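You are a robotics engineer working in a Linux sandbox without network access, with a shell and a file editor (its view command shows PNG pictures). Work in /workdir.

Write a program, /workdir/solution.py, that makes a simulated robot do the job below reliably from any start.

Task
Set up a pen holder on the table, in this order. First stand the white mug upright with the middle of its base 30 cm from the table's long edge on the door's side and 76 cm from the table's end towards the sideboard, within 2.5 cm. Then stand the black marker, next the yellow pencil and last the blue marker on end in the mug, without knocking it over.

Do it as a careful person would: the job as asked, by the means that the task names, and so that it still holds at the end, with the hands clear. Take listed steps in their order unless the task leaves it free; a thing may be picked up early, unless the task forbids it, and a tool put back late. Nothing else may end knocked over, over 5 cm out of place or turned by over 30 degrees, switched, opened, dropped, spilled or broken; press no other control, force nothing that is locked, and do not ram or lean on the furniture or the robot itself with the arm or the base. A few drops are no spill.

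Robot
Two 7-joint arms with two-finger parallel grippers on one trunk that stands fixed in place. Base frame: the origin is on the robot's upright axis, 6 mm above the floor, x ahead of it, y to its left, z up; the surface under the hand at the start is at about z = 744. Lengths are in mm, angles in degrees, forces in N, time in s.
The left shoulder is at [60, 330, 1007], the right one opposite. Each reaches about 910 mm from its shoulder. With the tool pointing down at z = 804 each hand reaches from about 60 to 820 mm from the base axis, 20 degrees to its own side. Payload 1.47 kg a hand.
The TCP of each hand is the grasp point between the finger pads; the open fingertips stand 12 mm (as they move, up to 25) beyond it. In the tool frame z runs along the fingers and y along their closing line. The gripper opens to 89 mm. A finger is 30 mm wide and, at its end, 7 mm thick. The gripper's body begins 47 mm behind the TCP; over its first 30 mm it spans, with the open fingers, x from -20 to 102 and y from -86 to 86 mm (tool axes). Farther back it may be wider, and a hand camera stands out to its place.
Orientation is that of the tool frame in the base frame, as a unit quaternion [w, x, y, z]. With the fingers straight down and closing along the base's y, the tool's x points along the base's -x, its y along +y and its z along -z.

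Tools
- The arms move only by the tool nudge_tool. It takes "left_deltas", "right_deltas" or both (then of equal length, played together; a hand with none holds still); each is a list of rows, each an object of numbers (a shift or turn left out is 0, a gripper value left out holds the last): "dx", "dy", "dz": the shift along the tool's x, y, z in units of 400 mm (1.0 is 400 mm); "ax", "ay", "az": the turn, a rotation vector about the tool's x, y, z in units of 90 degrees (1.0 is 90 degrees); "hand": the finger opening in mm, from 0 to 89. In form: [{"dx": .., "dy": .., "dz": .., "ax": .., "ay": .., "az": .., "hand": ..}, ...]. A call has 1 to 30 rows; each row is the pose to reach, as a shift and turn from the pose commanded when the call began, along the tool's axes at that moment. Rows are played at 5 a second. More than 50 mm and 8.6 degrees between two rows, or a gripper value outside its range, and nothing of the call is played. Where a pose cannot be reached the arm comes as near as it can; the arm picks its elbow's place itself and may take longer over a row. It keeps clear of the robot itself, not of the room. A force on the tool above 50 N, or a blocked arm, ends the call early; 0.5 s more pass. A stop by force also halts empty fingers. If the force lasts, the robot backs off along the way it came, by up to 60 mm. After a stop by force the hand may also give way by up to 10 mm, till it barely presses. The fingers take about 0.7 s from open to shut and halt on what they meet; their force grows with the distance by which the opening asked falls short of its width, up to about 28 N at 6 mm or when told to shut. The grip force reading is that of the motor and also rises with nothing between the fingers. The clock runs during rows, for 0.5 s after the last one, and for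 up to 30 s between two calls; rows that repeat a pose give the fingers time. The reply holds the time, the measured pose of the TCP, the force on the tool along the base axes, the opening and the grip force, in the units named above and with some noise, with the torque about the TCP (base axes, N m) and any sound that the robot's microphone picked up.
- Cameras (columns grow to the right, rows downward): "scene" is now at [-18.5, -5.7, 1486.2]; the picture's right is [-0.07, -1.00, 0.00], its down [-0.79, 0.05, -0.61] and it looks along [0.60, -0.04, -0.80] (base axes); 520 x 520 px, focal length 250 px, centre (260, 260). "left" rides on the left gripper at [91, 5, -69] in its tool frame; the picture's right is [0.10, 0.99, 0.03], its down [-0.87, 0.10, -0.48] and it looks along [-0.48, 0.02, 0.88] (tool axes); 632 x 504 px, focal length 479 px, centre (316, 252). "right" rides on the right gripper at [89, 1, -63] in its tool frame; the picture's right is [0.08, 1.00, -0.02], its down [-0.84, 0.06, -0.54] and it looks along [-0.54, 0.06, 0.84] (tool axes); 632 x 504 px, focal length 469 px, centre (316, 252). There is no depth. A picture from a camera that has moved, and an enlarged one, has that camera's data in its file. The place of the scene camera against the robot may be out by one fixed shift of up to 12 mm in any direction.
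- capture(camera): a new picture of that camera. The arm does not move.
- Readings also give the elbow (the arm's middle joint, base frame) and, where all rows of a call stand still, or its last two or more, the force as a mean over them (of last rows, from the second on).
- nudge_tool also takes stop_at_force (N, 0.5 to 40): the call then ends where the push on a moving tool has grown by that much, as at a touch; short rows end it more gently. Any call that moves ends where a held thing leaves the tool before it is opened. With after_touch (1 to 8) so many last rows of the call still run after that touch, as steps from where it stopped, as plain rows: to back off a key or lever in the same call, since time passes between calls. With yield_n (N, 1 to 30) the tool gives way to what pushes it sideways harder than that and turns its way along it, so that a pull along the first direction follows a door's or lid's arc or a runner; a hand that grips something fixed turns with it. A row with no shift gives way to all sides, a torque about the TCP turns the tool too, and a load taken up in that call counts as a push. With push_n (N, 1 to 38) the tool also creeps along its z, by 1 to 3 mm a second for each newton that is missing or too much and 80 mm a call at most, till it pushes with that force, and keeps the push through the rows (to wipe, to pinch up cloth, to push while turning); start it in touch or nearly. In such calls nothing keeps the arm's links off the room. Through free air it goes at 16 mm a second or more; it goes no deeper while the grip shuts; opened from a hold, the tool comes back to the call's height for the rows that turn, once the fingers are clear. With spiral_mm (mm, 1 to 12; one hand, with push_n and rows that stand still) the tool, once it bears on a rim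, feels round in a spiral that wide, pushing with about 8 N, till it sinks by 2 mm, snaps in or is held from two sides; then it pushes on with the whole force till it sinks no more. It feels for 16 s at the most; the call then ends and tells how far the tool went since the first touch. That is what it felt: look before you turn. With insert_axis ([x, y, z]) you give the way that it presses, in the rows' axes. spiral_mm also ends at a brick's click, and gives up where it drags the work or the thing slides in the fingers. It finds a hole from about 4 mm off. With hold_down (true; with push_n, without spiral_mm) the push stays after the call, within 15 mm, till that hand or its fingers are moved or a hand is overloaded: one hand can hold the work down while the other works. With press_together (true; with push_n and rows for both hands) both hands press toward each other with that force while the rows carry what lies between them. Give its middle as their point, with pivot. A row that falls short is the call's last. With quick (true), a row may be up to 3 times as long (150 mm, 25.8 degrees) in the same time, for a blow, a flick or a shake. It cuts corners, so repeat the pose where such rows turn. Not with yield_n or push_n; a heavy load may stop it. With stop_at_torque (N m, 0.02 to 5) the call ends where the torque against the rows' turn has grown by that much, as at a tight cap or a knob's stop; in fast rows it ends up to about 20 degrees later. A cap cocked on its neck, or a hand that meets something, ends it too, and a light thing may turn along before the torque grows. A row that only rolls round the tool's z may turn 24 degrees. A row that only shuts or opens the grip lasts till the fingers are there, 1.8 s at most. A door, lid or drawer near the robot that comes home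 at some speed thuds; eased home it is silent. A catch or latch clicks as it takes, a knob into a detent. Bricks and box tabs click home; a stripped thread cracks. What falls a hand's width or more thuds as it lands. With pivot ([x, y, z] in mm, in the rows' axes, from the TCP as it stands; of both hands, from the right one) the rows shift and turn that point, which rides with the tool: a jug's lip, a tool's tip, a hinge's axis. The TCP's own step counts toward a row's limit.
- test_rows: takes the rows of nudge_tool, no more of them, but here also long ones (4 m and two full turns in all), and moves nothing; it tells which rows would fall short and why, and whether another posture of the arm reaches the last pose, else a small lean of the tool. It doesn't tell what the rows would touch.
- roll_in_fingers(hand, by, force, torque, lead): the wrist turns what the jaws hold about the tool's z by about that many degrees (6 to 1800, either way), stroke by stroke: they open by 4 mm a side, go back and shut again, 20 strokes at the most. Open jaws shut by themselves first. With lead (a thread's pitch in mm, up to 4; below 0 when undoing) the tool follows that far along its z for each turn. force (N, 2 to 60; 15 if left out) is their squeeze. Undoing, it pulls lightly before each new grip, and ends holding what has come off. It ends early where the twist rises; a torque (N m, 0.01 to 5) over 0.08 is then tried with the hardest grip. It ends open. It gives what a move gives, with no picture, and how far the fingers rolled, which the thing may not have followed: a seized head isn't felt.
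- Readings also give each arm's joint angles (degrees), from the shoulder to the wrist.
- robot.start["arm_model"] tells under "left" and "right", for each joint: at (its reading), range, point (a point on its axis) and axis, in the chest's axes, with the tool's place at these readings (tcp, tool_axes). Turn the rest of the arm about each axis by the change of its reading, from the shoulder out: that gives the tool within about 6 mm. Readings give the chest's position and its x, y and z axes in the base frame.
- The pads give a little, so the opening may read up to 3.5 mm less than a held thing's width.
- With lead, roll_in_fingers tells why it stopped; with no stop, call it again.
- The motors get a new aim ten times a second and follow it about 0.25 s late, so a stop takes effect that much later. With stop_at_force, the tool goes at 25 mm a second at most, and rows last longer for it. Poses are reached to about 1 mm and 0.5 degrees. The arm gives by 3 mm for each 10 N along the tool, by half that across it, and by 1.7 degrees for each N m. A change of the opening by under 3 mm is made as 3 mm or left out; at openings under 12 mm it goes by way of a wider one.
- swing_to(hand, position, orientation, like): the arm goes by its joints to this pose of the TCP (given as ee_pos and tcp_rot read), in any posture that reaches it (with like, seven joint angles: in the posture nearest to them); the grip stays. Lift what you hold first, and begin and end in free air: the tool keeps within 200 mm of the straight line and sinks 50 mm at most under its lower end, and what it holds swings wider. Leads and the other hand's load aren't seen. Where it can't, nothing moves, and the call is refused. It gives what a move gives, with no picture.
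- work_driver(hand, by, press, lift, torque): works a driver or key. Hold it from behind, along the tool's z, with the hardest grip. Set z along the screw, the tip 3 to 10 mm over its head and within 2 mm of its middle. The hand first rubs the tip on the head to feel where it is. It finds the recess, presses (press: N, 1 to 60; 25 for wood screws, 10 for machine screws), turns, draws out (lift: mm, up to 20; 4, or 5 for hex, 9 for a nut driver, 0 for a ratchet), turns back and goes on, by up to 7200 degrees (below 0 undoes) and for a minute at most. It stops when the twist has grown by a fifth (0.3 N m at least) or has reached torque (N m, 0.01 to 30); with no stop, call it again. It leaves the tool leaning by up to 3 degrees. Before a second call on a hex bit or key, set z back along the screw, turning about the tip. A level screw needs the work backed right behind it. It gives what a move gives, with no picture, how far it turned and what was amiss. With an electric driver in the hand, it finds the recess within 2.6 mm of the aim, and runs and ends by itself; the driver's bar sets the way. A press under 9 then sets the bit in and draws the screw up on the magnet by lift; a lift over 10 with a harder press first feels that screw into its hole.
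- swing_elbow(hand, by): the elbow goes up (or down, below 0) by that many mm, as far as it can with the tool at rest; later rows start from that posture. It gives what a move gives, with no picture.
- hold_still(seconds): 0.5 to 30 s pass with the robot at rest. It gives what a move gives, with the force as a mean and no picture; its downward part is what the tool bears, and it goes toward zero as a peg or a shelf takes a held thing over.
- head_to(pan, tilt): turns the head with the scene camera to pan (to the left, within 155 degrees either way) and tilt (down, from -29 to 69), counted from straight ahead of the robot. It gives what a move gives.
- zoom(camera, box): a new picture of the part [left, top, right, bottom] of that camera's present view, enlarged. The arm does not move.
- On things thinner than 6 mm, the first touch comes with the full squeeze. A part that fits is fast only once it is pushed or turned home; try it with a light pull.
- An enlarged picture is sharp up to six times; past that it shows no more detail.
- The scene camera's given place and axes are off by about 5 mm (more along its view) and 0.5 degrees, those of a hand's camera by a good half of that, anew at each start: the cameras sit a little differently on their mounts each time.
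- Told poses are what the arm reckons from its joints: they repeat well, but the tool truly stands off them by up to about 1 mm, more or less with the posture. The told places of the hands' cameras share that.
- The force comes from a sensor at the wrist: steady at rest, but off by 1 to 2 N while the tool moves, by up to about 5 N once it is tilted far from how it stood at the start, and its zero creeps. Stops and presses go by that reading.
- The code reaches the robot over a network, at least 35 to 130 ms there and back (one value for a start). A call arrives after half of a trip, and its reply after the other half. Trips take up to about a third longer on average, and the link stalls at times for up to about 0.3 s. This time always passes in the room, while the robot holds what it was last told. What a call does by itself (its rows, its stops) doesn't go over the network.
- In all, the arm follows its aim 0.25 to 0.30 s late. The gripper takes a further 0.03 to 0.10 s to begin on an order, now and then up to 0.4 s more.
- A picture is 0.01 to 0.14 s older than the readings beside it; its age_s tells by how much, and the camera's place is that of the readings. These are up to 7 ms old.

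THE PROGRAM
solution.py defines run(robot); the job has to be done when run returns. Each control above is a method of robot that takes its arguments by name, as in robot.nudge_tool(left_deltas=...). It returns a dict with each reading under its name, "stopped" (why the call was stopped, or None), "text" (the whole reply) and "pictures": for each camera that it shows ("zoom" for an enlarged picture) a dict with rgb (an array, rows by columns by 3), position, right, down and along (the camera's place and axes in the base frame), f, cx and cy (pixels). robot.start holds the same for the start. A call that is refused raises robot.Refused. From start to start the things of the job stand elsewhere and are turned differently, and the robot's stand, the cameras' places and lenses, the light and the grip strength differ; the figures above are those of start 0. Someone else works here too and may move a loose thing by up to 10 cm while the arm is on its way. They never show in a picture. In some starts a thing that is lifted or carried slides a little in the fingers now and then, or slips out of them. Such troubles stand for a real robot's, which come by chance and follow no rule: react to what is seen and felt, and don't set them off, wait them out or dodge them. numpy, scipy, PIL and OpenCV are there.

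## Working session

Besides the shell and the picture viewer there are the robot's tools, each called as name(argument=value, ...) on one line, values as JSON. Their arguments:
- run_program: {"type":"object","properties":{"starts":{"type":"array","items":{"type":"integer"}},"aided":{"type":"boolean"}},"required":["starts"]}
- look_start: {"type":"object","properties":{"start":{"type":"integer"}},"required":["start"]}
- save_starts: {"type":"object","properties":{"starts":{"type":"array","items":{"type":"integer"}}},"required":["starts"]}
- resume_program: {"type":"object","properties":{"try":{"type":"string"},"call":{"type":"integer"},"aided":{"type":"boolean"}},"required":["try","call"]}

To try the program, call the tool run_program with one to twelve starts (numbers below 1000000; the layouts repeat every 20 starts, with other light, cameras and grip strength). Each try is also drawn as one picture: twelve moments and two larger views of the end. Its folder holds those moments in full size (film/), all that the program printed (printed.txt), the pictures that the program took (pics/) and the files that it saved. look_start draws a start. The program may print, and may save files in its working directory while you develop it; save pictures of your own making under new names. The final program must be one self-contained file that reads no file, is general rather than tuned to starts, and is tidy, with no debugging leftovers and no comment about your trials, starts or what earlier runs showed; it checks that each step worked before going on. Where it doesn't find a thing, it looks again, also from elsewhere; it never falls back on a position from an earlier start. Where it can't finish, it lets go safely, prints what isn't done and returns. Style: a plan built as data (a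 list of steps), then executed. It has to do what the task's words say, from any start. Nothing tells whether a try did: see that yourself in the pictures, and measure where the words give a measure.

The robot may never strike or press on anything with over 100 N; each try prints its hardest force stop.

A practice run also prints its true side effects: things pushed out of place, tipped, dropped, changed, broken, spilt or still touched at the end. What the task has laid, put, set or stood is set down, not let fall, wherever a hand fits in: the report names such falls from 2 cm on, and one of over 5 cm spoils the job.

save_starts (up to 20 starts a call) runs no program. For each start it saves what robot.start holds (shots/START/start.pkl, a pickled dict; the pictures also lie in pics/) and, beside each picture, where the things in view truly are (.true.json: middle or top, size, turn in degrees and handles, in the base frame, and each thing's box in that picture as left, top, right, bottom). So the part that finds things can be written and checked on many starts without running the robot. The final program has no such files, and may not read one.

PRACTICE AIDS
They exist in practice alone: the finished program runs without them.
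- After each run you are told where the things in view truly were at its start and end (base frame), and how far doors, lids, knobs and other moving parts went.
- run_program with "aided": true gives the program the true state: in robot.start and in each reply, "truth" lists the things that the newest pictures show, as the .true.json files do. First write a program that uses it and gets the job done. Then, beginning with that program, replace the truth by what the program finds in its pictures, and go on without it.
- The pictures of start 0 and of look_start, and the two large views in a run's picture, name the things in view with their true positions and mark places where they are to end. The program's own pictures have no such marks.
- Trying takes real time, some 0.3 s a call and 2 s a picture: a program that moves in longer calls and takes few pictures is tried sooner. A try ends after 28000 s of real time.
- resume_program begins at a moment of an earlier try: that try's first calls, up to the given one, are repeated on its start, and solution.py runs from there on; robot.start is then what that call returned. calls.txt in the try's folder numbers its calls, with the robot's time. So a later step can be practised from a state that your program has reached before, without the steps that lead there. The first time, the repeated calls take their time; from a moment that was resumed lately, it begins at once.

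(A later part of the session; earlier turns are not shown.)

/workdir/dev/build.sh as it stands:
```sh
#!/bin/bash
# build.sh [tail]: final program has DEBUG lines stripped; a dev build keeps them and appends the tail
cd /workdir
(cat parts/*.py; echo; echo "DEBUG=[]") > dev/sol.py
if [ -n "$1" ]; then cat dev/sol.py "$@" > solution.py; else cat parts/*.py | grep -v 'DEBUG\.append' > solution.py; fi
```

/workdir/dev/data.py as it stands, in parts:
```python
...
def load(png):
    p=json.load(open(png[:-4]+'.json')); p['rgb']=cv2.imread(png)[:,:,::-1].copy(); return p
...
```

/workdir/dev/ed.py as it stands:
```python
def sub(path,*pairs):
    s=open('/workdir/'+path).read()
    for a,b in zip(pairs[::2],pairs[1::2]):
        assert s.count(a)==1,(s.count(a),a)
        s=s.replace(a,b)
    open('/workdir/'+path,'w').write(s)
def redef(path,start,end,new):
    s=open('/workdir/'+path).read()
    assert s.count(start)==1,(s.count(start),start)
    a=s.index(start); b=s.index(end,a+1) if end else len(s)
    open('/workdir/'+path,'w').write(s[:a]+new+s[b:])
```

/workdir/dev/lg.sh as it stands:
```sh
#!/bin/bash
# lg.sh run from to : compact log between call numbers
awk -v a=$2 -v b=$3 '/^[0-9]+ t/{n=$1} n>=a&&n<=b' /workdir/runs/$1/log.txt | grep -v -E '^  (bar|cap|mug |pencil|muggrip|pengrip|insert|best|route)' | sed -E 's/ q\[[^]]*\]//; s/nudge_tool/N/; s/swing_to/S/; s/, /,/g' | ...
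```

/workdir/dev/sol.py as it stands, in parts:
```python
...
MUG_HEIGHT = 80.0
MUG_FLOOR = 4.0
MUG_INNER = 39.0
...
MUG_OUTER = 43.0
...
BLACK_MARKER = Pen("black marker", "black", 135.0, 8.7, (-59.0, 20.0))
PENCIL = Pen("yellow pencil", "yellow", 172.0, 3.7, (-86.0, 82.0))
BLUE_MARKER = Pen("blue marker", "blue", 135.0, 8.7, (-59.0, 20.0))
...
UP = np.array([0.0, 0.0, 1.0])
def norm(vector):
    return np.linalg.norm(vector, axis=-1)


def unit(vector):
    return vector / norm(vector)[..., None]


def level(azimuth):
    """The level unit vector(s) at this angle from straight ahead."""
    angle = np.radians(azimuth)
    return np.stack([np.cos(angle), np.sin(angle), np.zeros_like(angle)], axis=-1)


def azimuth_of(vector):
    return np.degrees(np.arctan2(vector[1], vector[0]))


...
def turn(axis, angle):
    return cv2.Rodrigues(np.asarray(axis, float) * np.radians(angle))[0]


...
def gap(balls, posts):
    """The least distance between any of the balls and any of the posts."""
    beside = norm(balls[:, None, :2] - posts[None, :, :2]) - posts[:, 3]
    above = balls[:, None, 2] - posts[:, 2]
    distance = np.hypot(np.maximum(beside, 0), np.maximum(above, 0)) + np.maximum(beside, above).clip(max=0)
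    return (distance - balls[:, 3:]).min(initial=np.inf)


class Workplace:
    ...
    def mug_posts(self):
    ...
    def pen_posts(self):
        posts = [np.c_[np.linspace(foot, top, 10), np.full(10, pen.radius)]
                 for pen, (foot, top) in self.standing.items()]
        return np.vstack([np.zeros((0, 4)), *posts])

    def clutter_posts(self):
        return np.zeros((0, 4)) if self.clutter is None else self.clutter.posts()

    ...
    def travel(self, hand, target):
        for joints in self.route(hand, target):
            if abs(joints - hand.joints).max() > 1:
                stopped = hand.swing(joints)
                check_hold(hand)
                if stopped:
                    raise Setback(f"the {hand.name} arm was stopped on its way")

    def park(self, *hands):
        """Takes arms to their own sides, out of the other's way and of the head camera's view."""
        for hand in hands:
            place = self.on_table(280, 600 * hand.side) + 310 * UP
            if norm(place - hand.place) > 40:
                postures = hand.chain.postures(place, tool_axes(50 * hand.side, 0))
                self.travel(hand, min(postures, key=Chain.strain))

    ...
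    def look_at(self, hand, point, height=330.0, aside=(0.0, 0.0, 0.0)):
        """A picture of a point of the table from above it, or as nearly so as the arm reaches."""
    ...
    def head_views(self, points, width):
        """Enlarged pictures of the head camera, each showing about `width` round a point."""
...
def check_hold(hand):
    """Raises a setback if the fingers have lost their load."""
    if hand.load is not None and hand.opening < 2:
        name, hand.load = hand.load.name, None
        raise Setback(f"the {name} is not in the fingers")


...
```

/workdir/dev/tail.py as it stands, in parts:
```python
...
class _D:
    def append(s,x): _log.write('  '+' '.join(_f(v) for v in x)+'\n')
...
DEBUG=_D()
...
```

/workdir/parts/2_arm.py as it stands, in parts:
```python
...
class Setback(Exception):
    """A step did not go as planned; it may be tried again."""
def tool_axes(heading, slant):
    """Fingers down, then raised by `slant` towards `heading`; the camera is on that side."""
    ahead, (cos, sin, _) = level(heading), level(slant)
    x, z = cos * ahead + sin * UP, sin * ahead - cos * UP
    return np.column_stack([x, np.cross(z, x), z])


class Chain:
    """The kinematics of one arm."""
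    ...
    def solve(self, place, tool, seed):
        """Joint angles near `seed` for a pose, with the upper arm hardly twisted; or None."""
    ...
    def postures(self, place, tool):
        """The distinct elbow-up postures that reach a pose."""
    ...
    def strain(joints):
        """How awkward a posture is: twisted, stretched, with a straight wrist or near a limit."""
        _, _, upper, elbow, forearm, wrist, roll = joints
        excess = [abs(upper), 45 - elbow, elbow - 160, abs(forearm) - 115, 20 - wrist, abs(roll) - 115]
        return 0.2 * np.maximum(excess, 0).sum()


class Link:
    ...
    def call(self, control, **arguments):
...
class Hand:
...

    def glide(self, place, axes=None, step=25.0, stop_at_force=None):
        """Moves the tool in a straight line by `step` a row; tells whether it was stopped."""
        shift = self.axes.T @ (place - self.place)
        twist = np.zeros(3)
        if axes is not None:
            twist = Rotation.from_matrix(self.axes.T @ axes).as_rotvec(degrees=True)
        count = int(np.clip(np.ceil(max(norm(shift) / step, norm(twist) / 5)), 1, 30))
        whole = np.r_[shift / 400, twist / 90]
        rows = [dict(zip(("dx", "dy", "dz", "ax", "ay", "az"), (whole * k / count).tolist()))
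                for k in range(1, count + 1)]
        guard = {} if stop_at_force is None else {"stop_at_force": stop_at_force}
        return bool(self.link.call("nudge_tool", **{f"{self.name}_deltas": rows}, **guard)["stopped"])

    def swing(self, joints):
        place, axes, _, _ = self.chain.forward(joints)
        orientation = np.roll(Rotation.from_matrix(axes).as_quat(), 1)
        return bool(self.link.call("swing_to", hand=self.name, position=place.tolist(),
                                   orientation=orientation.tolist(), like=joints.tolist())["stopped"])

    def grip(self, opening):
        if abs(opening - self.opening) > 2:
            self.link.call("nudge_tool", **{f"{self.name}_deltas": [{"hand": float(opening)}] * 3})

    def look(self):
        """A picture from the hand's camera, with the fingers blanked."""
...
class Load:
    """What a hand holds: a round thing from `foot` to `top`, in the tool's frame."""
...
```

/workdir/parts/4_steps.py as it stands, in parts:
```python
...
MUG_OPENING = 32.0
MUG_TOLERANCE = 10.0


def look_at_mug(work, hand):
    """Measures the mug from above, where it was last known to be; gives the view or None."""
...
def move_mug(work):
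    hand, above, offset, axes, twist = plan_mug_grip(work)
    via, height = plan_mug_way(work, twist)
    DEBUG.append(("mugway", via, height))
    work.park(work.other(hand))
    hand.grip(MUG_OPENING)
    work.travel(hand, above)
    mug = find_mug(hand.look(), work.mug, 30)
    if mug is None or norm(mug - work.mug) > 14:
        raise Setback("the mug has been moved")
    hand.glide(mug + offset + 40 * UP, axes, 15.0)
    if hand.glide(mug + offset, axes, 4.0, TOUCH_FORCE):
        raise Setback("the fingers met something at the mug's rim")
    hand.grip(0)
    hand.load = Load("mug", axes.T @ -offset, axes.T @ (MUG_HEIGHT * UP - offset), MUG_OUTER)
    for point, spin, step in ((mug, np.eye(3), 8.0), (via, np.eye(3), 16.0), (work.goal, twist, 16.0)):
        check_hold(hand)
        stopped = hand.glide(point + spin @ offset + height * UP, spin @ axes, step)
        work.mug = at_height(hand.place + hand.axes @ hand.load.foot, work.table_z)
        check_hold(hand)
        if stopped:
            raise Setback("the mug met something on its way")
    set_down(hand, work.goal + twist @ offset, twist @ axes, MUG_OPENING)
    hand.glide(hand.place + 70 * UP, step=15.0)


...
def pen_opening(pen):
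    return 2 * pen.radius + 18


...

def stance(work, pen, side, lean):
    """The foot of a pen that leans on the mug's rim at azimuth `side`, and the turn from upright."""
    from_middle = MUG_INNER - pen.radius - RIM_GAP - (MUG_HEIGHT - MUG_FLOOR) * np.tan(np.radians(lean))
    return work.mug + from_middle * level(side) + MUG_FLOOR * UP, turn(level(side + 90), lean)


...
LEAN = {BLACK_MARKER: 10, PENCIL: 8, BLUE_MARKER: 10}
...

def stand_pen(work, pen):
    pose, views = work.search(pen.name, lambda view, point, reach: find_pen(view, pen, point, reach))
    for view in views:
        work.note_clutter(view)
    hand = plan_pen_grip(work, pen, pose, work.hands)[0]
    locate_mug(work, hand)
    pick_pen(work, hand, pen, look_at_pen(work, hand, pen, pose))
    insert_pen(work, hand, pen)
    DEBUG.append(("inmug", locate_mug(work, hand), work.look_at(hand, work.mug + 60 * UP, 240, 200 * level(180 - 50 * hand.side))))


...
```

```bash
cd /workdir && dev/lg.sh 010_start7 37 53 | cut -c1-150; grep -n -i -E 'sound|thud|left the tool' runs/010_start7/calls.txt runs/010_start3/calls.txt | head -5; sed -n 44,47p runs/010_start7/calls.txt | cut -c1-250
```

```text
37 t62.5 capture  left view9 TRUE ena[448,-322,784]y7h80 mar[407,240,753]y-12h18 pen[539,311,747]y-57h7 mar[445,-75,753]y19h18
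38 t64.7 N left [395.4,-342.3,858.6] w31.9 F[-0.1,-0.2,-0.2]
39 t67.3 N left [394.8,-341.5,819.3] w31.9 F[-0.2,-0.2,0.4]
40 t68.9 N left [395.6,-341.9,822.7] w10.6 F[0.5,1.3,3.2]
41 t70.3 N left [394.8,-340.2,844.7] w9.9 F[-0.5,0.1,-1.3]
42 t73.3 N left [502.1,-204.6,849.3] w9.9 F[-0.2,0.1,-1.1]
43 t76.3 N left [608.0,-60.4,853.3] w6.8 F[-0.5,-0.7,4.1]
44 t77.5 N left [608.6,-59.9,854.1] w6.8 F[0.2,0.4,2.1] STOP touch
45 t79.1 N left [607.5,-60.2,853.2] w31.9 F[-0.4,-0.4,0.0]
46 t80.7 N left [607.9,-59.8,922.5] w31.9 F[-0.1,0.0,0.0]
47 t82.3 S left [498.5,160.0,966.6] w31.9 F[0.2,0.1,0.3]
48 t83.7 S left [388.7,380.1,1011.0] w31.9 F[-0.4,0.0,0.2]
49 t85.5 S left [280.1,599.7,1053.9] w31.9 F[0.0,0.4,-0.3]
50 t88.2 S right [439.0,-330.8,1013.2] w88.9 F[0.1,-0.1,-0.2]
51 t89.9 S right [597.3,-60.9,971.4] w88.9 F[-0.2,-0.2,0.3]
52 t89.9 capture  right view10 TRUE ena[651,-53,784]y8h80 mar[407,240,753]y-12h18 pen[539,311,747]y-57h7 mar[445,-75,753]y19h18
!! stand the mug on its place: the mug stands beside its place
53 t91.3 S right [588.7,-78.6,972.0] w88.9 F[-0.1,0.1,0.2]
44 77.5 s nudge_tool
45 79.1 s nudge_tool
46 80.7 s nudge_tool
47 82.3 s swing_to
```

```bash
cd /workdir && python3 - <<'E'
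import sys; sys.path.insert(0,'dev')
from ed import *
redef('parts/2_arm.py','    def glide(','    def swing(','''    def glide(self, place, axes=None, step=25.0, stop_at_force=None, opening=None):
        """Moves the tool in a straight line by `step` a row; tells whether it was stopped."""
        shift = self.axes.T @ (place - self.place)
        twist = np.zeros(3)
        if axes is not None:
            twist = Rotation.from_matrix(self.axes.T @ axes).as_rotvec(degrees=True)
        count = int(np.clip(np.ceil(max(norm(shift) / step, norm(twist) / 5)), 1, 30))
        whole = np.r_[shift / 400, twist / 90]
        rows = []
        for share in np.arange(1, count + 1) / count:
            rows.append(dict(zip(("dx", "dy", "dz", "ax", "ay", "az"), (share * whole).tolist())))
            if opening is not None:
                rows[-1]["hand"] = float(self.opening + share * (opening - self.opening))
        guard = {} if stop_at_force is None else {"stop_at_force": stop_at_force}
        return bool(self.link.call("nudge_tool", **{f"{self.name}_deltas": rows}, **guard)["stopped"])

''')
sub('parts/4_steps.py','MUG_TOLERANCE = 10.0\n','''MUG_TOLERANCE = 10.0
# A mug that is pinched at its rim hangs a little askew, with its base this far towards the pinch.
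MUG_SKEW = 7.0
''',
'''    hand.load = Load("mug", axes.T @ -offset, axes.T @ (MUG_HEIGHT * UP - offset), MUG_OUTER)
''','''    offset = offset - MUG_SKEW * level(azimuth_of(offset))
    hand.load = Load("mug", axes.T @ -offset, axes.T @ (MUG_HEIGHT * UP - offset), MUG_OUTER)
''',
'''    for point, spin, step in ((mug, np.eye(3), 8.0), (via, np.eye(3), 16.0), (work.goal, twist, 16.0)):''','''    for point, spin in ((mug, np.eye(3)), (via, np.eye(3)), (work.goal, twist)):''',
'''spin @ axes, step)''','''spin @ axes, 8.0, 5.0)''')
redef('parts/4_steps.py','def stance(','def stand_pen(','''LEAN = 8.0
RIM_GAP = 3.5


def stance(work, pen, side):
    """The foot of a pen that leans towards the rim at azimuth `side`, and its turn from upright."""
    from_middle = MUG_INNER - pen.radius - RIM_GAP - (MUG_HEIGHT - MUG_FLOOR) * np.tan(np.radians(LEAN))
    return work.mug + from_middle * level(side) + MUG_FLOOR * UP, turn(level(side + 90), LEAN)


SIDE = {BLACK_MARKER: 0, PENCIL: 180, BLUE_MARKER: 90}


def plan_insertion(work, hand, pen):
    """The tool's pose with the pen standing in the mug, and the posture high above that."""
    to_foot = unit(hand.load.foot - hand.load.top)
    slant = np.degrees(np.arctan2(to_foot[2], to_foot[0]))
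    fixed = np.vstack([work.clutter_posts(), work.mug_posts()])
    pens = work.pen_posts()
    best, best_merit = None, -np.inf
    for heading, away in product(-hand.side * np.arange(50, 111, 15), (90, -90, 180, 0)):
        side = heading + away
        foot, tilt = stance(work, pen, side)
        axes = tilt @ tool_axes(heading + 180, slant - 90)
        place = foot - axes @ hand.load.foot
        for down in hand.chain.postures(place, axes):
            above = hand.chain.solve(place + 110 * UP, axes, down)
            if above is None:
                continue
            body = hand.body(down, pen_opening(pen))
            room = min(gap(body, fixed), (body[:, 2] - body[:, 3]).min() - work.table_z - 20)
            lane = gap(hand.body(down, pen_opening(pen), hand.load), pens)
            merit = (min(room, 15) + 2 * min(room, 3) + min(lane, 20) + 5 * level(side) @ level(SIDE[pen])
                     + (10 if abs(away) == 90 and pen is PENCIL else 0)
                     - max(Chain.strain(down), Chain.strain(above)) - 0.01 * abs(above - hand.joints).max())
            if merit > best_merit:
                best, best_merit = (above, place, axes, side), merit
                DEBUG.append(("insert", heading, side, room, lane, merit, down.round()))
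    if best is None:
        raise Setback(f"the {pen.name} cannot be turned upright over the mug")
    return best


def insert_pen(work, hand, pen):
    above, place, axes, side = plan_insertion(work, hand, pen)
    work.travel(hand, above)
    DEBUG.append(("above", hand.look(), *work.head_views([work.mug + 130 * UP], 330)))
    hand.glide(place + 95 * UP, axes, 10.0)
    if not hand.glide(place + 10 * UP, axes, 3.0, 2.0):
        hand.glide(place - 10 * UP, axes, 1.2, 2.0)
    check_hold(hand)
    DEBUG.append(("floor", hand.place - place, hand.look(), *work.head_views([work.mug + 130 * UP], 330)))
    if hand.place[2] > place[2] + 15:
        raise Setback(f"the {pen.name} met something above the mug's floor")
    work.standing[pen] = [hand.place + hand.axes @ end for end in (hand.load.foot, hand.load.top)]
    hand.grip(max(hand.opening + 4, 12.5))
    hand.load = None
    sideways = level(side) @ axes[:, 1] * axes[:, 1]
    hand.glide(hand.place + 6 * sideways, step=1.3, opening=hand.opening + 16)
    back = -level(azimuth_of(axes[:, 2]))
    hand.glide(hand.place + 45 * back + 20 * UP, step=8.0)
    hand.glide(hand.place + 20 * back + 80 * UP)


''')
sub('parts/4_steps.py','''work.look_at(hand, work.mug + 60 * UP, 240, 200 * level(180 - 50 * hand.side))))''','''work.park(hand), *work.head_views([work.mug + 60 * UP], 330)))''')
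E
dev/build.sh dev/tail.py
```

```text
(no output)
```

run_program(starts=[8,9,10,11,12,13,14,15,16,17,18,19], aided=true)

```text
start 8: the program ran to its end; ended at 315 s after 215 calls; force stops 0; side effects: none; picture: runs/011_start8/film.png
truly, at the start (base frame, mm): enamel mug middle [537.0, -170.0, 798.0], turned 22.0 degrees; table top top [827.0, 131.0, 758.0], turned -83.0 degrees; marker pen middle [609.0, 228.0, 767.0], turned 18.0 degrees; pencil middle [451.0, 486.0, 762.0], turned 167.0 degrees; marker pen middle [514.0, 40.0, 767.0], turned 98.0 degrees
truly, at the end (base frame, mm): enamel mug middle [679.0, 115.0, 798.0], turned 12.0 degrees; table top top [827.0, 131.0, 758.0], turned -83.0 degrees; marker pen middle [677.0, 88.0, 829.0], turned 102.0 degrees; pencil middle [630.0, 116.0, 848.0], turned 178.0 degrees; marker pen middle [663.0, 129.0, 830.0], turned 91.0 degrees; safety goggles middle [573.0, 768.0, 797.0], turned -102.0 degrees; sanding block middle [604.0, 549.0, 773.0], turned -85.0 degrees
truly, parts that move: dial turns from 0 (shut) to 355 (open) degrees: 0 at the start, 0 to 0 on the way, 0 at the end; lighter gas slide slides from 0 (shut) to 12 (open) mm: 0.1 at the start, 0.1 to 0.1 on the way, 0.1 at the end; lighter trigger slides from 0 (shut) to 8 (open) mm: -0 at the start, -0 to -0 on the way, -0 at the end; red strip turns from 0 (shut) to -41 (open) degrees: 1.1 at the start, 0.7 to 1.1 on the way, 0.7 at the end; red strip turns from 0 (shut) to -41 (open) degrees: 1.1 at the start, 1.1 to 1.1 on the way, 1.1 at the end; red strip turns from 0 (shut) to -41 (open) degrees: 1.1 at the start, 1.1 to 1.1 on the way, 1.1 at the end; red strip turns from 0 (shut) to -41 (open) degrees: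 0.7 at the start, 0.7 to 0.7 on the way, 0.7 at the end; red strip turns from 0 (shut) to -41 (open) degrees: 0.5 at the start, 0.5 to 0.5 on the way, 0.5 at the end
stand the mug on its place: the mug is not in the fingers

start 9: the program ran to its end; ended at 56 s after 40 calls; force stops 0; side effects: none; picture: runs/011_start9/film.png
truly, at the start (base frame, mm): enamel mug middle [575.0, -255.0, 786.0], turned 8.0 degrees; table top top [869.0, -4.0, 746.0], turned -91.0 degrees; marker pen middle [546.0, 0.0, 756.0], turned 75.0 degrees; pencil middle [500.0, 237.0, 750.0], turned -104.0 degrees; marker pen middle [460.0, -182.0, 756.0], turned 119.0 degrees
truly, at the end (base frame, mm): enamel mug middle [575.0, -255.0, 786.0], turned 8.0 degrees; table top top [869.0, -4.0, 746.0], turned -91.0 degrees; marker pen middle [546.0, 0.0, 756.0], turned 75.0 degrees; pencil middle [500.0, 237.0, 750.0], turned -104.0 degrees; marker pen middle [460.0, -182.0, 756.0], turned 119.0 degrees; ruler middle [562.0, -496.0, 748.0], turned -100.0 degrees; lid middle [701.0, -715.0, 956.0], turned -100.0 degrees
truly, parts that move: lighter trigger slides from 0 (shut) to 8 (open) mm: -0 at the start, -0 to -0 on the way, -0 at the end; lighter gas slide slides from 0 (shut) to 12 (open) mm: 0.1 at the start, 0.1 to 0.1 on the way, 0.1 at the end; dial turns from 0 (shut) to 355 (open) degrees: 0 at the start, 0 to 0 on the way, 0 at the end
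measure the table: no bare spot of the table is within reach
measure the table: no bare spot of the table is within reach
measure the table: no bare spot of the table is within reach
Not done: measure the table; stand the mug on its place; stand the black marker in the mug; stand the yellow pencil in the mug; stand the blue marker in the mug

start 10: the program ran to its end; ended at 295 s after 196 calls; force stops 0; side effects: none; picture: runs/011_start10/film.png
truly, at the start (base frame, mm): enamel mug middle [612.0, -185.0, 793.0], turned -13.0 degrees; table top top [868.0, 129.0, 754.0], turned -84.0 degrees; marker pen middle [530.0, 190.0, 763.0], turned 138.0 degrees; pencil middle [505.0, 343.0, 757.0], turned -41.0 degrees; marker pen middle [578.0, 70.0, 763.0], turned 36.0 degrees; ruler middle [538.0, -450.0, 755.0], turned -89.0 degrees
truly, at the end (base frame, mm): enamel mug middle [721.0, 108.0, 793.0], turned -17.0 degrees; table top top [868.0, 129.0, 754.0], turned -84.0 degrees; marker pen middle [726.0, 93.0, 825.0], turned -47.0 degrees; pencil middle [671.0, 119.0, 842.0], turned -3.0 degrees; marker pen middle [708.0, 140.0, 825.0], turned -97.0 degrees; ruler middle [538.0, -450.0, 755.0], turned -89.0 degrees
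truly, parts that move: dial turns from 0 (shut) to 355 (open) degrees: 0 at the start, 0 to 0 on the way, 0 at the end; lighter gas slide slides from 0 (shut) to 12 (open) mm: 0.1 at the start, 0.1 to 0.1 on the way, 0.1 at the end; lighter trigger slides from 0 (shut) to 8 (open) mm: -0 at the start, -0 to -0 on the way, -0 at the end; red strip turns from 0 (shut) to -41 (open) degrees: -0.2 at the start, -0.3 to -0.2 on the way, -0.3 at the end; red strip turns from 0 (shut) to -41 (open) degrees: -0.3 at the start, -0.3 to -0.3 on the way, -0.3 at the end; red strip turns from 0 (shut) to -41 (open) degrees: -0.2 at the start, -0.2 to -0.2 on the way, -0.2 at the end; red strip turns from 0 (shut) to -41 (open) degrees: 0.1 at the start, 0.1 to 0.1 on the way, 0.1 at the end; red strip turns from 0 (shut) to -41 (open) degrees: -0.2 at the start, -0.2 to -0.2 on the way, -0.2 at the end

start 11: the program ran to its end; ended at 388 s after 231 calls; force stops 0; side effects: white mug tipped; white mug was dropped, not set down; enamel mug was let fall 21 cm into its place; picture: runs/011_start11/film.png
truly, at the start (base frame, mm): enamel mug middle [430.0, -326.0, 787.0], turned 11.0 degrees; table top top [806.0, -128.0, 747.0], turned -97.0 degrees; marker pen middle [472.0, 52.0, 756.0], turned -95.0 degrees; pencil middle [502.0, 208.0, 751.0], turned -24.0 degrees; marker pen middle [487.0, -131.0, 756.0], turned 102.0 degrees; lighter gas slide middle [594.0, -447.0, 770.0], slid to 0.1 (shut 0.0, open 12.0); long gas lighter middle [570.0, -465.0, 758.0], turned -111.0 degrees; lighter trigger middle [576.0, -446.0, 757.0], slid to -0.0 (shut 0.0, open 8.0)
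truly, at the end (base frame, mm): enamel mug middle [459.0, 65.0, 787.0], turned -116.0 degrees; table top top [806.0, -128.0, 747.0], turned -97.0 degrees; marker pen middle [551.0, 11.0, 756.0], turned -134.0 degrees; pencil middle [574.0, 476.0, 751.0], turned -101.0 degrees; marker pen middle [487.0, -131.0, 756.0], turned 102.0 degrees; ruler middle [405.0, -636.0, 749.0], turned -74.0 degrees; snuffer cup middle [587.0, -706.0, 794.0], turned -97.0 degrees; water bottle middle [605.0, -809.0, 854.0], turned -87.0 degrees
truly, parts that move: lighter gas slide slides from 0 (shut) to 12 (open) mm: 0.1 at the start, 0.1 to 0.1 on the way, 0.1 at the end; lighter trigger slides from 0 (shut) to 8 (open) mm: -0 at the start, -0 to -0 on the way, -0 at the end; dial turns from 0 (shut) to 355 (open) degrees: 0 at the start, 0 to 0 on the way, 0 at the end; red strip turns from 0 (shut) to -41 (open) degrees: -0.3 at the start, -0.3 to -0.3 on the way, -0.3 at the end; red strip turns from 0 (shut) to -41 (open) degrees: -0.2 at the start, -0.2 to -0.2 on the way, -0.2 at the end; red strip turns from 0 (shut) to -41 (open) degrees: 0.1 at the start, 0.1 to 0.1 on the way, 0.1 at the end; red strip turns from 0 (shut) to -41 (open) degrees: -0.2 at the start, -0.2 to -0.2 on the way, -0.2 at the end; red strip turns from 0 (shut) to -41 (open) degrees: -0.2 at the start, -0.2 to -0.2 on the way, -0.2 at the end
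stand the mug on its place: the mug met something on its way
stand the mug on its place: the mug is not to be seen
stand the mug on its place: the mug is not to be seen
stand the mug on its place: the mug is not to be seen
stand the mug on its place: the mug is not to be seen
Not done: stand the mug on its place; stand the black marker in the mug; stand the yellow pencil in the mug; stand the blue marker in the mug

start 12: the program ran to its end; ended at 294 s after 200 calls; force stops 0; side effects: none; picture: runs/011_start12/film.png
truly, at the start (base frame, mm): enamel mug middle [686.0, -159.0, 786.0], turned -12.0 degrees; table top top [871.0, 39.0, 746.0], turned -90.0 degrees; marker pen middle [511.0, 387.0, 755.0], turned 21.0 degrees; pencil middle [497.0, 232.0, 750.0], turned -35.0 degrees; marker pen middle [452.0, -53.0, 755.0], turned -90.0 degrees; lid middle [746.0, -660.0, 956.0], turned -80.0 degrees; water bottle middle [746.0, -660.0, 853.0], turned -80.0 degrees; snuffer cup middle [717.0, -560.0, 790.0], turned -90.0 degrees; ruler middle [550.0, -416.0, 748.0], turned -105.0 degrees
truly, at the end (base frame, mm): enamel mug middle [716.0, 36.0, 786.0], turned -16.0 degrees; table top top [871.0, 39.0, 746.0], turned -90.0 degrees; marker pen middle [719.0, 46.0, 807.0], turned -117.0 degrees; pencil middle [687.0, 22.0, 814.0], turned 52.0 degrees; marker pen middle [678.0, 39.0, 812.0], turned -147.0 degrees
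truly, parts that move: dial turns from 0 (shut) to 355 (open) degrees: 0 at the start, 0 to 0 on the way, 0 at the end; lighter gas slide slides from 0 (shut) to 12 (open) mm: 0.1 at the start, 0.1 to 0.1 on the way, 0.1 at the end; lighter trigger slides from 0 (shut) to 8 (open) mm: -0 at the start, -0 to -0 on the way, -0 at the end; red strip turns from 0 (shut) to -41 (open) degrees: -0.2 at the start, -0.3 to -0.2 on the way, -0.3 at the end; red strip turns from 0 (shut) to -41 (open) degrees: -0.2 at the start, -0.2 to -0.2 on the way, -0.2 at the end; red strip turns from 0 (shut) to -41 (open) degrees: -0.3 at the start, -0.3 to -0.3 on the way, -0.3 at the end; red strip turns from 0 (shut) to -41 (open) degrees: 0.1 at the start, 0.1 to 0.1 on the way, 0.1 at the end; red strip turns from 0 (shut) to -41 (open) degrees: -0.2 at the start, -0.2 to -0.2 on the way, -0.2 at the end

start 13: the program ran to its end; ended at 335 s after 224 calls; force stops 0; side effects: none; picture: runs/011_start13/film.png
truly, at the start (base frame, mm): enamel mug middle [482.0, -287.0, 783.0], turned 22.0 degrees; table top top [787.0, 36.0, 743.0], turned -84.0 degrees; marker pen middle [491.0, 204.0, 752.0], turned 163.0 degrees; pencil middle [363.0, 377.0, 747.0], turned -117.0 degrees; marker pen middle [611.0, -170.0, 752.0], turned -50.0 degrees; pliers middle [647.0, 329.0, 750.0], turned -12.0 degrees; dial middle [696.0, -129.0, 791.0], turned to 0.0 degrees (shut 0.0, open 355.0); lighter gas slide middle [659.0, -379.0, 766.0], slid to 0.1 (shut 0.0, open 12.0); long gas lighter middle [639.0, -402.0, 754.0], turned -100.0 degrees; lighter trigger middle [641.0, -382.0, 753.0], slid to -0.0 (shut 0.0, open 8.0); kitchen timer middle [696.0, -129.0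, 760.0], turned -39.0 degrees; sanding block middle [568.0, 494.0, 758.0], turned -18.0 degrees
truly, at the end (base frame, mm): enamel mug middle [634.0, 27.0, 783.0], turned 19.0 degrees; table top top [787.0, 36.0, 743.0], turned -84.0 degrees; marker pen middle [631.0, 48.0, 815.0], turned 65.0 degrees; pencil middle [585.0, 12.0, 833.0], turned -174.0 degrees; marker pen middle [593.0, 35.0, 815.0], turned -26.0 degrees; ruler middle [487.0, -559.0, 745.0], turned -103.0 degrees; safety goggles middle [572.0, 657.0, 782.0], turned -69.0 degrees; sanding block middle [568.0, 494.0, 758.0], turned -18.0 degrees
truly, parts that move: dial turns from 0 (shut) to 355 (open) degrees: 0 at the start, 0 to 0 on the way, 0 at the end; lighter gas slide slides from 0 (shut) to 12 (open) mm: 0.1 at the start, 0.1 to 0.1 on the way, 0.1 at the end; lighter trigger slides from 0 (shut) to 8 (open) mm: -0 at the start, -0 to -0 on the way, -0 at the end; red strip turns from 0 (shut) to -41 (open) degrees: -0.3 at the start, -0.3 to -0.3 on the way, -0.3 at the end; red strip turns from 0 (shut) to -41 (open) degrees: -0.2 at the start, -0.2 to -0.2 on the way, -0.2 at the end; red strip turns from 0 (shut) to -41 (open) degrees: 0.1 at the start, 0.1 to 0.1 on the way, 0.1 at the end; red strip turns from 0 (shut) to -41 (open) degrees: -0.2 at the start, -0.2 to -0.2 on the way, -0.2 at the end; red strip turns from 0 (shut) to -41 (open) degrees: -0.2 at the start, -0.2 to -0.2 on the way, -0.2 at the end
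stand the mug on its place: the mug has been moved
stand the yellow pencil in the mug: the yellow pencil is not where it was seen

start 14: the program ran to its end; ended at 309 s after 201 calls; force stops 0; side effects: none; picture: runs/011_start14/film.png
truly, at the start (base frame, mm): enamel mug middle [558.0, -279.0, 793.0], turned 9.0 degrees; table top top [868.0, -19.0, 753.0], turned -89.0 degrees; marker pen middle [778.0, 145.0, 762.0], turned 36.0 degrees; pencil middle [513.0, 150.0, 756.0], turned -95.0 degrees; marker pen middle [449.0, -237.0, 762.0], turned 105.0 degrees
truly, at the end (base frame, mm): enamel mug middle [717.0, -21.0, 793.0], turned 3.0 degrees; table top top [868.0, -19.0, 753.0], turned -89.0 degrees; marker pen middle [719.0, -40.0, 824.0], turned -41.0 degrees; pencil middle [680.0, -28.0, 820.0], turned 13.0 degrees; marker pen middle [675.0, -16.0, 823.0], turned 22.0 degrees; ruler middle [570.0, -537.0, 754.0], turned -67.0 degrees
truly, parts that move: dial turns from 0 (shut) to 355 (open) degrees: 0 at the start, 0 to 0 on the way, 0 at the end; lighter gas slide slides from 0 (shut) to 12 (open) mm: 0.1 at the start, 0.1 to 0.1 on the way, 0.1 at the end; lighter trigger slides from 0 (shut) to 8 (open) mm: -0 at the start, -0 to -0 on the way, -0 at the end; red strip turns from 0 (shut) to -41 (open) degrees: 1.1 at the start, 1.1 to 1.1 on the way, 1.1 at the end; red strip turns from 0 (shut) to -41 (open) degrees: 1.1 at the start, 1.1 to 1.1 on the way, 1.1 at the end; red strip turns from 0 (shut) to -41 (open) degrees: 0.7 at the start, 0.7 to 0.7 on the way, 0.7 at the end; red strip turns from 0 (shut) to -41 (open) degrees: 0.5 at the start, 0.5 to 0.5 on the way, 0.5 at the end; red strip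 turns from 0 (shut) to -41 (open) degrees: 0 at the start, 0 to 0 on the way, 0 at the end

start 15: the program ran to its end; ended at 535 s after 375 calls; force stops 0; side effects: marker on the floor; marker was dropped, not set down; picture: runs/011_start15/film.png
truly, at the start (base frame, mm): enamel mug middle [474.0, -317.0, 784.0], turned -10.0 degrees; table top top [828.0, -72.0, 744.0], turned -96.0 degrees; marker pen middle [518.0, 275.0, 753.0], turned 77.0 degrees; pencil middle [707.0, 64.0, 748.0], turned -3.0 degrees; marker pen middle [427.0, 59.0, 753.0], turned 80.0 degrees
truly, at the end (base frame, mm): enamel mug middle [684.0, -62.0, 784.0], turned -16.0 degrees; table top top [828.0, -72.0, 744.0], turned -96.0 degrees; marker pen middle [691.0, -77.0, 816.0], turned 137.0 degrees; pencil middle [655.0, -40.0, 812.0], turned -64.0 degrees; marker pen middle [173.0, 326.0, 2.0], turned 159.0 degrees; ruler middle [445.0, -537.0, 746.0], turned -96.0 degrees; lid middle [640.0, -757.0, 954.0], turned -86.0 degrees; snuffer cup middle [620.0, -655.0, 791.0], turned -96.0 degrees
truly, parts that move: lighter trigger slides from 0 (shut) to 8 (open) mm: -0 at the start, -0 to -0 on the way, -0 at the end; lighter gas slide slides from 0 (shut) to 12 (open) mm: 0.1 at the start, 0.1 to 0.1 on the way, 0.1 at the end; dial turns from 0 (shut) to 355 (open) degrees: 0 at the start, 0 to 0 on the way, 0 at the end; red strip turns from 0 (shut) to -41 (open) degrees: -0.2 at the start, -0.3 to -0.2 on the way, -0.3 at the end; red strip turns from 0 (shut) to -41 (open) degrees: -0.3 at the start, -0.3 to -0.3 on the way, -0.3 at the end; red strip turns from 0 (shut) to -41 (open) degrees: -0.2 at the start, -0.2 to -0.2 on the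 way, -0.2 at the end; red strip turns from 0 (shut) to -41 (open) degrees: 0.1 at the start, 0.1 to 0.1 on the way, 0.1 at the end; red strip turns from 0 (shut) to -41 (open) degrees: -0.2 at the start, -0.2 to -0.2 on the way, -0.2 at the end
stand the blue marker in the mug: the blue marker met something above the mug's floor
stand the blue marker in the mug: the blue marker is not to be seen
stand the blue marker in the mug: the blue marker is not to be seen
stand the blue marker in the mug: the blue marker is not to be seen
stand the blue marker in the mug: the blue marker is not to be seen
Not done: stand the blue marker in the mug

start 16: the program ran to its end; ended at 211 s after 140 calls; force stops 0; side effects: none; picture: runs/011_start16/film.png
truly, at the start (base frame, mm): enamel mug middle [442.0, -286.0, 782.0], turned -18.0 degrees; table top top [831.0, -47.0, 742.0], turned -93.0 degrees; marker pen middle [742.0, 89.0, 751.0], turned -102.0 degrees; pencil middle [444.0, 351.0, 746.0], turned 49.0 degrees; marker pen middle [521.0, -62.0, 751.0], turned 74.0 degrees
truly, at the end (base frame, mm): enamel mug middle [685.0, -47.0, 782.0], turned -35.0 degrees; table top top [831.0, -47.0, 742.0], turned -93.0 degrees; marker pen middle [742.0, 89.0, 751.0], turned -102.0 degrees; pencil middle [444.0, 351.0, 746.0], turned 49.0 degrees; marker pen middle [521.0, -62.0, 751.0], turned 74.0 degrees; ruler middle [454.0, -527.0, 743.0], turned -119.0 degrees; lid middle [673.0, -739.0, 952.0], turned -83.0 degrees
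truly, parts that move: lighter trigger slides from 0 (shut) to 8 (open) mm: -0 at the start, -0 to -0 on the way, -0 at the end; lighter gas slide slides from 0 (shut) to 12 (open) mm: 0.1 at the start, 0.1 to 0.1 on the way, 0.1 at the end; dial turns from 0 (shut) to 355 (open) degrees: 0 at the start, 0 to 0 on the way, 0 at the end; red strip turns from 0 (shut) to -41 (open) degrees: -0.2 at the start, -0.2 to -0.2 on the way, -0.2 at the end; red strip turns from 0 (shut) to -41 (open) degrees: -0.3 at the start, -0.3 to -0.3 on the way, -0.3 at the end; red strip turns from 0 (shut) to -41 (open) degrees: 0.1 at the start, 0.1 to 0.1 on the way, 0.1 at the end; red strip turns from 0 (shut) to -41 (open) degrees: -0.2 at the start, -0.2 to -0.2 on the way, -0.2 at the end; red strip turns from 0 (shut) to -41 (open) degrees: -0.2 at the start, -0.2 to -0.2 on the way, -0.2 at the end
stand the mug on its place: the mug is not in the fingers
stand the black marker in the mug: the black marker is out of reach
stand the black marker in the mug: the black marker is out of reach
stand the black marker in the mug: the black marker is out of reach
stand the black marker in the mug: the black marker is out of reach
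stand the black marker in the mug: the black marker is out of reach
Not done: stand the black marker in the mug; stand the yellow pencil in the mug; stand the blue marker in the mug

start 17: the program ran to its end; ended at 335 s after 242 calls; force stops 0; side effects: none; picture: runs/011_start17/film.png
truly, at the start (base frame, mm): enamel mug middle [386.0, -103.0, 798.0], turned 11.0 degrees; table top top [793.0, 45.0, 758.0], turned -89.0 degrees; marker pen middle [422.0, 336.0, 767.0], turned -150.0 degrees; pencil middle [386.0, 90.0, 762.0], turned -37.0 degrees; marker pen middle [598.0, -110.0, 767.0], turned 163.0 degrees; pliers middle [674.0, 343.0, 766.0], turned 37.0 degrees
truly, at the end (base frame, mm): enamel mug middle [649.0, 51.0, 798.0], turned 20.0 degrees; table top top [793.0, 45.0, 758.0], turned -89.0 degrees; marker pen middle [653.0, 25.0, 830.0], turned -44.0 degrees; pencil middle [611.0, 50.0, 826.0], turned 175.0 degrees; marker pen middle [667.0, -43.0, 767.0], turned 161.0 degrees; ruler middle [466.0, -508.0, 760.0], turned -54.0 degrees; lid middle [685.0, -657.0, 968.0], turned -79.0 degrees; safety goggles middle [632.0, 683.0, 794.0], turned -74.0 degrees
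truly, parts that move: lighter trigger slides from 0 (shut) to 8 (open) mm: -0 at the start, -0 to -0 on the way, -0 at the end; lighter gas slide slides from 0 (shut) to 12 (open) mm: 0.1 at the start, 0.1 to 0.1 on the way, 0.1 at the end; dial turns from 0 (shut) to 355 (open) degrees: 0 at the start, 0 to 0 on the way, 0 at the end; red strip turns from 0 (shut) to -41 (open) degrees: -0.2 at the start, -0.2 to -0.2 on the way, -0.2 at the end; red strip turns from 0 (shut) to -41 (open) degrees: -0.3 at the start, -0.3 to -0.3 on the way, -0.3 at the end; red strip turns from 0 (shut) to -41 (open) degrees: 0.1 at the start, 0.1 to 0.1 on the way, 0.1 at the end; red strip turns from 0 (shut) to -41 (open) degrees: -0.2 at the start, -0.2 to -0.2 on the way, -0.2 at the end; red strip turns from 0 (shut) to -41 (open) degrees: -0.2 at the start, -0.2 to -0.2 on the way, -0.2 at the end
stand the blue marker in the mug: the blue marker has been moved
stand the blue marker in the mug: the hand met something above the blue marker
stand the blue marker in the mug: the hand met something above the blue marker
stand the blue marker in the mug: the hand met something above the blue marker
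stand the blue marker in the mug: the hand met something above the blue marker
Not done: stand the blue marker in the mug

start 18: the program ran to its end; ended at 289 s after 198 calls; force stops 0; side effects: none; picture: runs/011_start18/film.png
truly, at the start (base frame, mm): enamel mug middle [545.0, -175.0, 781.0], turned 19.0 degrees; table top top [857.0, 68.0, 741.0], turned -86.0 degrees; marker pen middle [501.0, 180.0, 750.0], turned -11.0 degrees; pencil middle [644.0, 281.0, 745.0], turned 24.0 degrees; marker pen middle [472.0, 15.0, 750.0], turned -120.0 degrees
truly, at the end (base frame, mm): enamel mug middle [708.0, 59.0, 781.0], turned 18.0 degrees; table top top [857.0, 68.0, 741.0], turned -86.0 degrees; marker pen middle [713.0, 36.0, 813.0], turned 137.0 degrees; pencil middle [658.0, 51.0, 829.0], turned 9.0 degrees; marker pen middle [713.0, 74.0, 812.0], turned 49.0 degrees; safety goggles middle [608.0, 665.0, 778.0], turned -103.0 degrees; ruler middle [544.0, -497.0, 742.0], turned -75.0 degrees
truly, parts that move: dial turns from 0 (shut) to 355 (open) degrees: 0 at the start, 0 to 0 on the way, 0 at the end; lighter gas slide slides from 0 (shut) to 12 (open) mm: 0.1 at the start, 0.1 to 0.1 on the way, 0.1 at the end; lighter trigger slides from 0 (shut) to 8 (open) mm: -0 at the start, -0 to -0 on the way, -0 at the end; red strip turns from 0 (shut) to -41 (open) degrees: -0.2 at the start, -0.2 to -0.2 on the way, -0.2 at the end; red strip turns from 0 (shut) to -41 (open) degrees: -0.3 at the start, -0.3 to -0.3 on the way, -0.3 at the end; red strip turns from 0 (shut) to -41 (open) degrees: 0.1 at the start, 0.1 to 0.1 on the way, 0.1 at the end; red strip turns from 0 (shut) to -41 (open) degrees: -0.2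 at the start, -0.2 to -0.2 on the way, -0.2 at the end; red strip turns from 0 (shut) to -41 (open) degrees: -0.2 at the start, -0.2 to -0.2 on the way, -0.2 at the end

start 19: the program ran to its end; ended at 397 s after 272 calls; force stops 0; side effects: none; picture: runs/011_start19/film.png
truly, at the start (base frame, mm): enamel mug middle [420.0, -232.0, 787.0], turned -14.0 degrees; table top top [802.0, -91.0, 747.0], turned -97.0 degrees; marker pen middle [541.0, 286.0, 756.0], turned 60.0 degrees; pencil middle [643.0, 130.0, 751.0], turned 11.0 degrees; marker pen middle [483.0, -144.0, 756.0], turned -12.0 degrees
truly, at the end (base frame, mm): enamel mug middle [656.0, -82.0, 787.0], turned -33.0 degrees; table top top [802.0, -91.0, 747.0], turned -97.0 degrees; marker pen middle [657.0, -98.0, 819.0], turned 114.0 degrees; pencil middle [612.0, -68.0, 822.0], turned -17.0 degrees; marker pen middle [671.0, -70.0, 819.0], turned -155.0 degrees; ruler middle [379.0, -553.0, 748.0], turned -75.0 degrees; lid middle [602.0, -773.0, 957.0], turned -87.0 degrees; snuffer cup middle [584.0, -670.0, 795.0], turned -97.0 degrees; water bottle middle [602.0, -773.0, 853.0], turned -87.0 degrees
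truly, parts that move: lighter gas slide slides from 0 (shut) to 12 (open) mm: 0.1 at the start, 0.1 to 0.1 on the way, 0.1 at the end; lighter trigger slides from 0 (shut) to 8 (open) mm: -0 at the start, -0 to -0 on the way, -0 at the end; dial turns from 0 (shut) to 355 (open) degrees: 0 at the start, 0 to 0 on the way, 0 at the end; red strip turns from 0 (shut) to -41 (open) degrees: -0.2 at the start, -0.2 to -0.2 on the way, -0.2 at the end; red strip turns from 0 (shut) to -41 (open) degrees: -0.3 at the start, -0.3 to -0.3 on the way, -0.3 at the end; red strip turns from 0 (shut) to -41 (open) degrees: 0.1 at the start, 0.1 to 0.1 on the way, 0.1 at the end; red strip turns from 0 (shut) to -41 (open) degrees: -0.2 at the start, -0.2 to -0.2 on the way, -0.2 at the end; red strip turns from 0 (shut) to -41 (open) degrees: -0.2 at the start, -0.2 to -0.2 on the way, -0.2 at the end
stand the mug on its place: the mug met something on its way
stand the mug on its place: the mug is not in the fingers
stand the blue marker in the mug: the blue marker met something above the mug's floor
```

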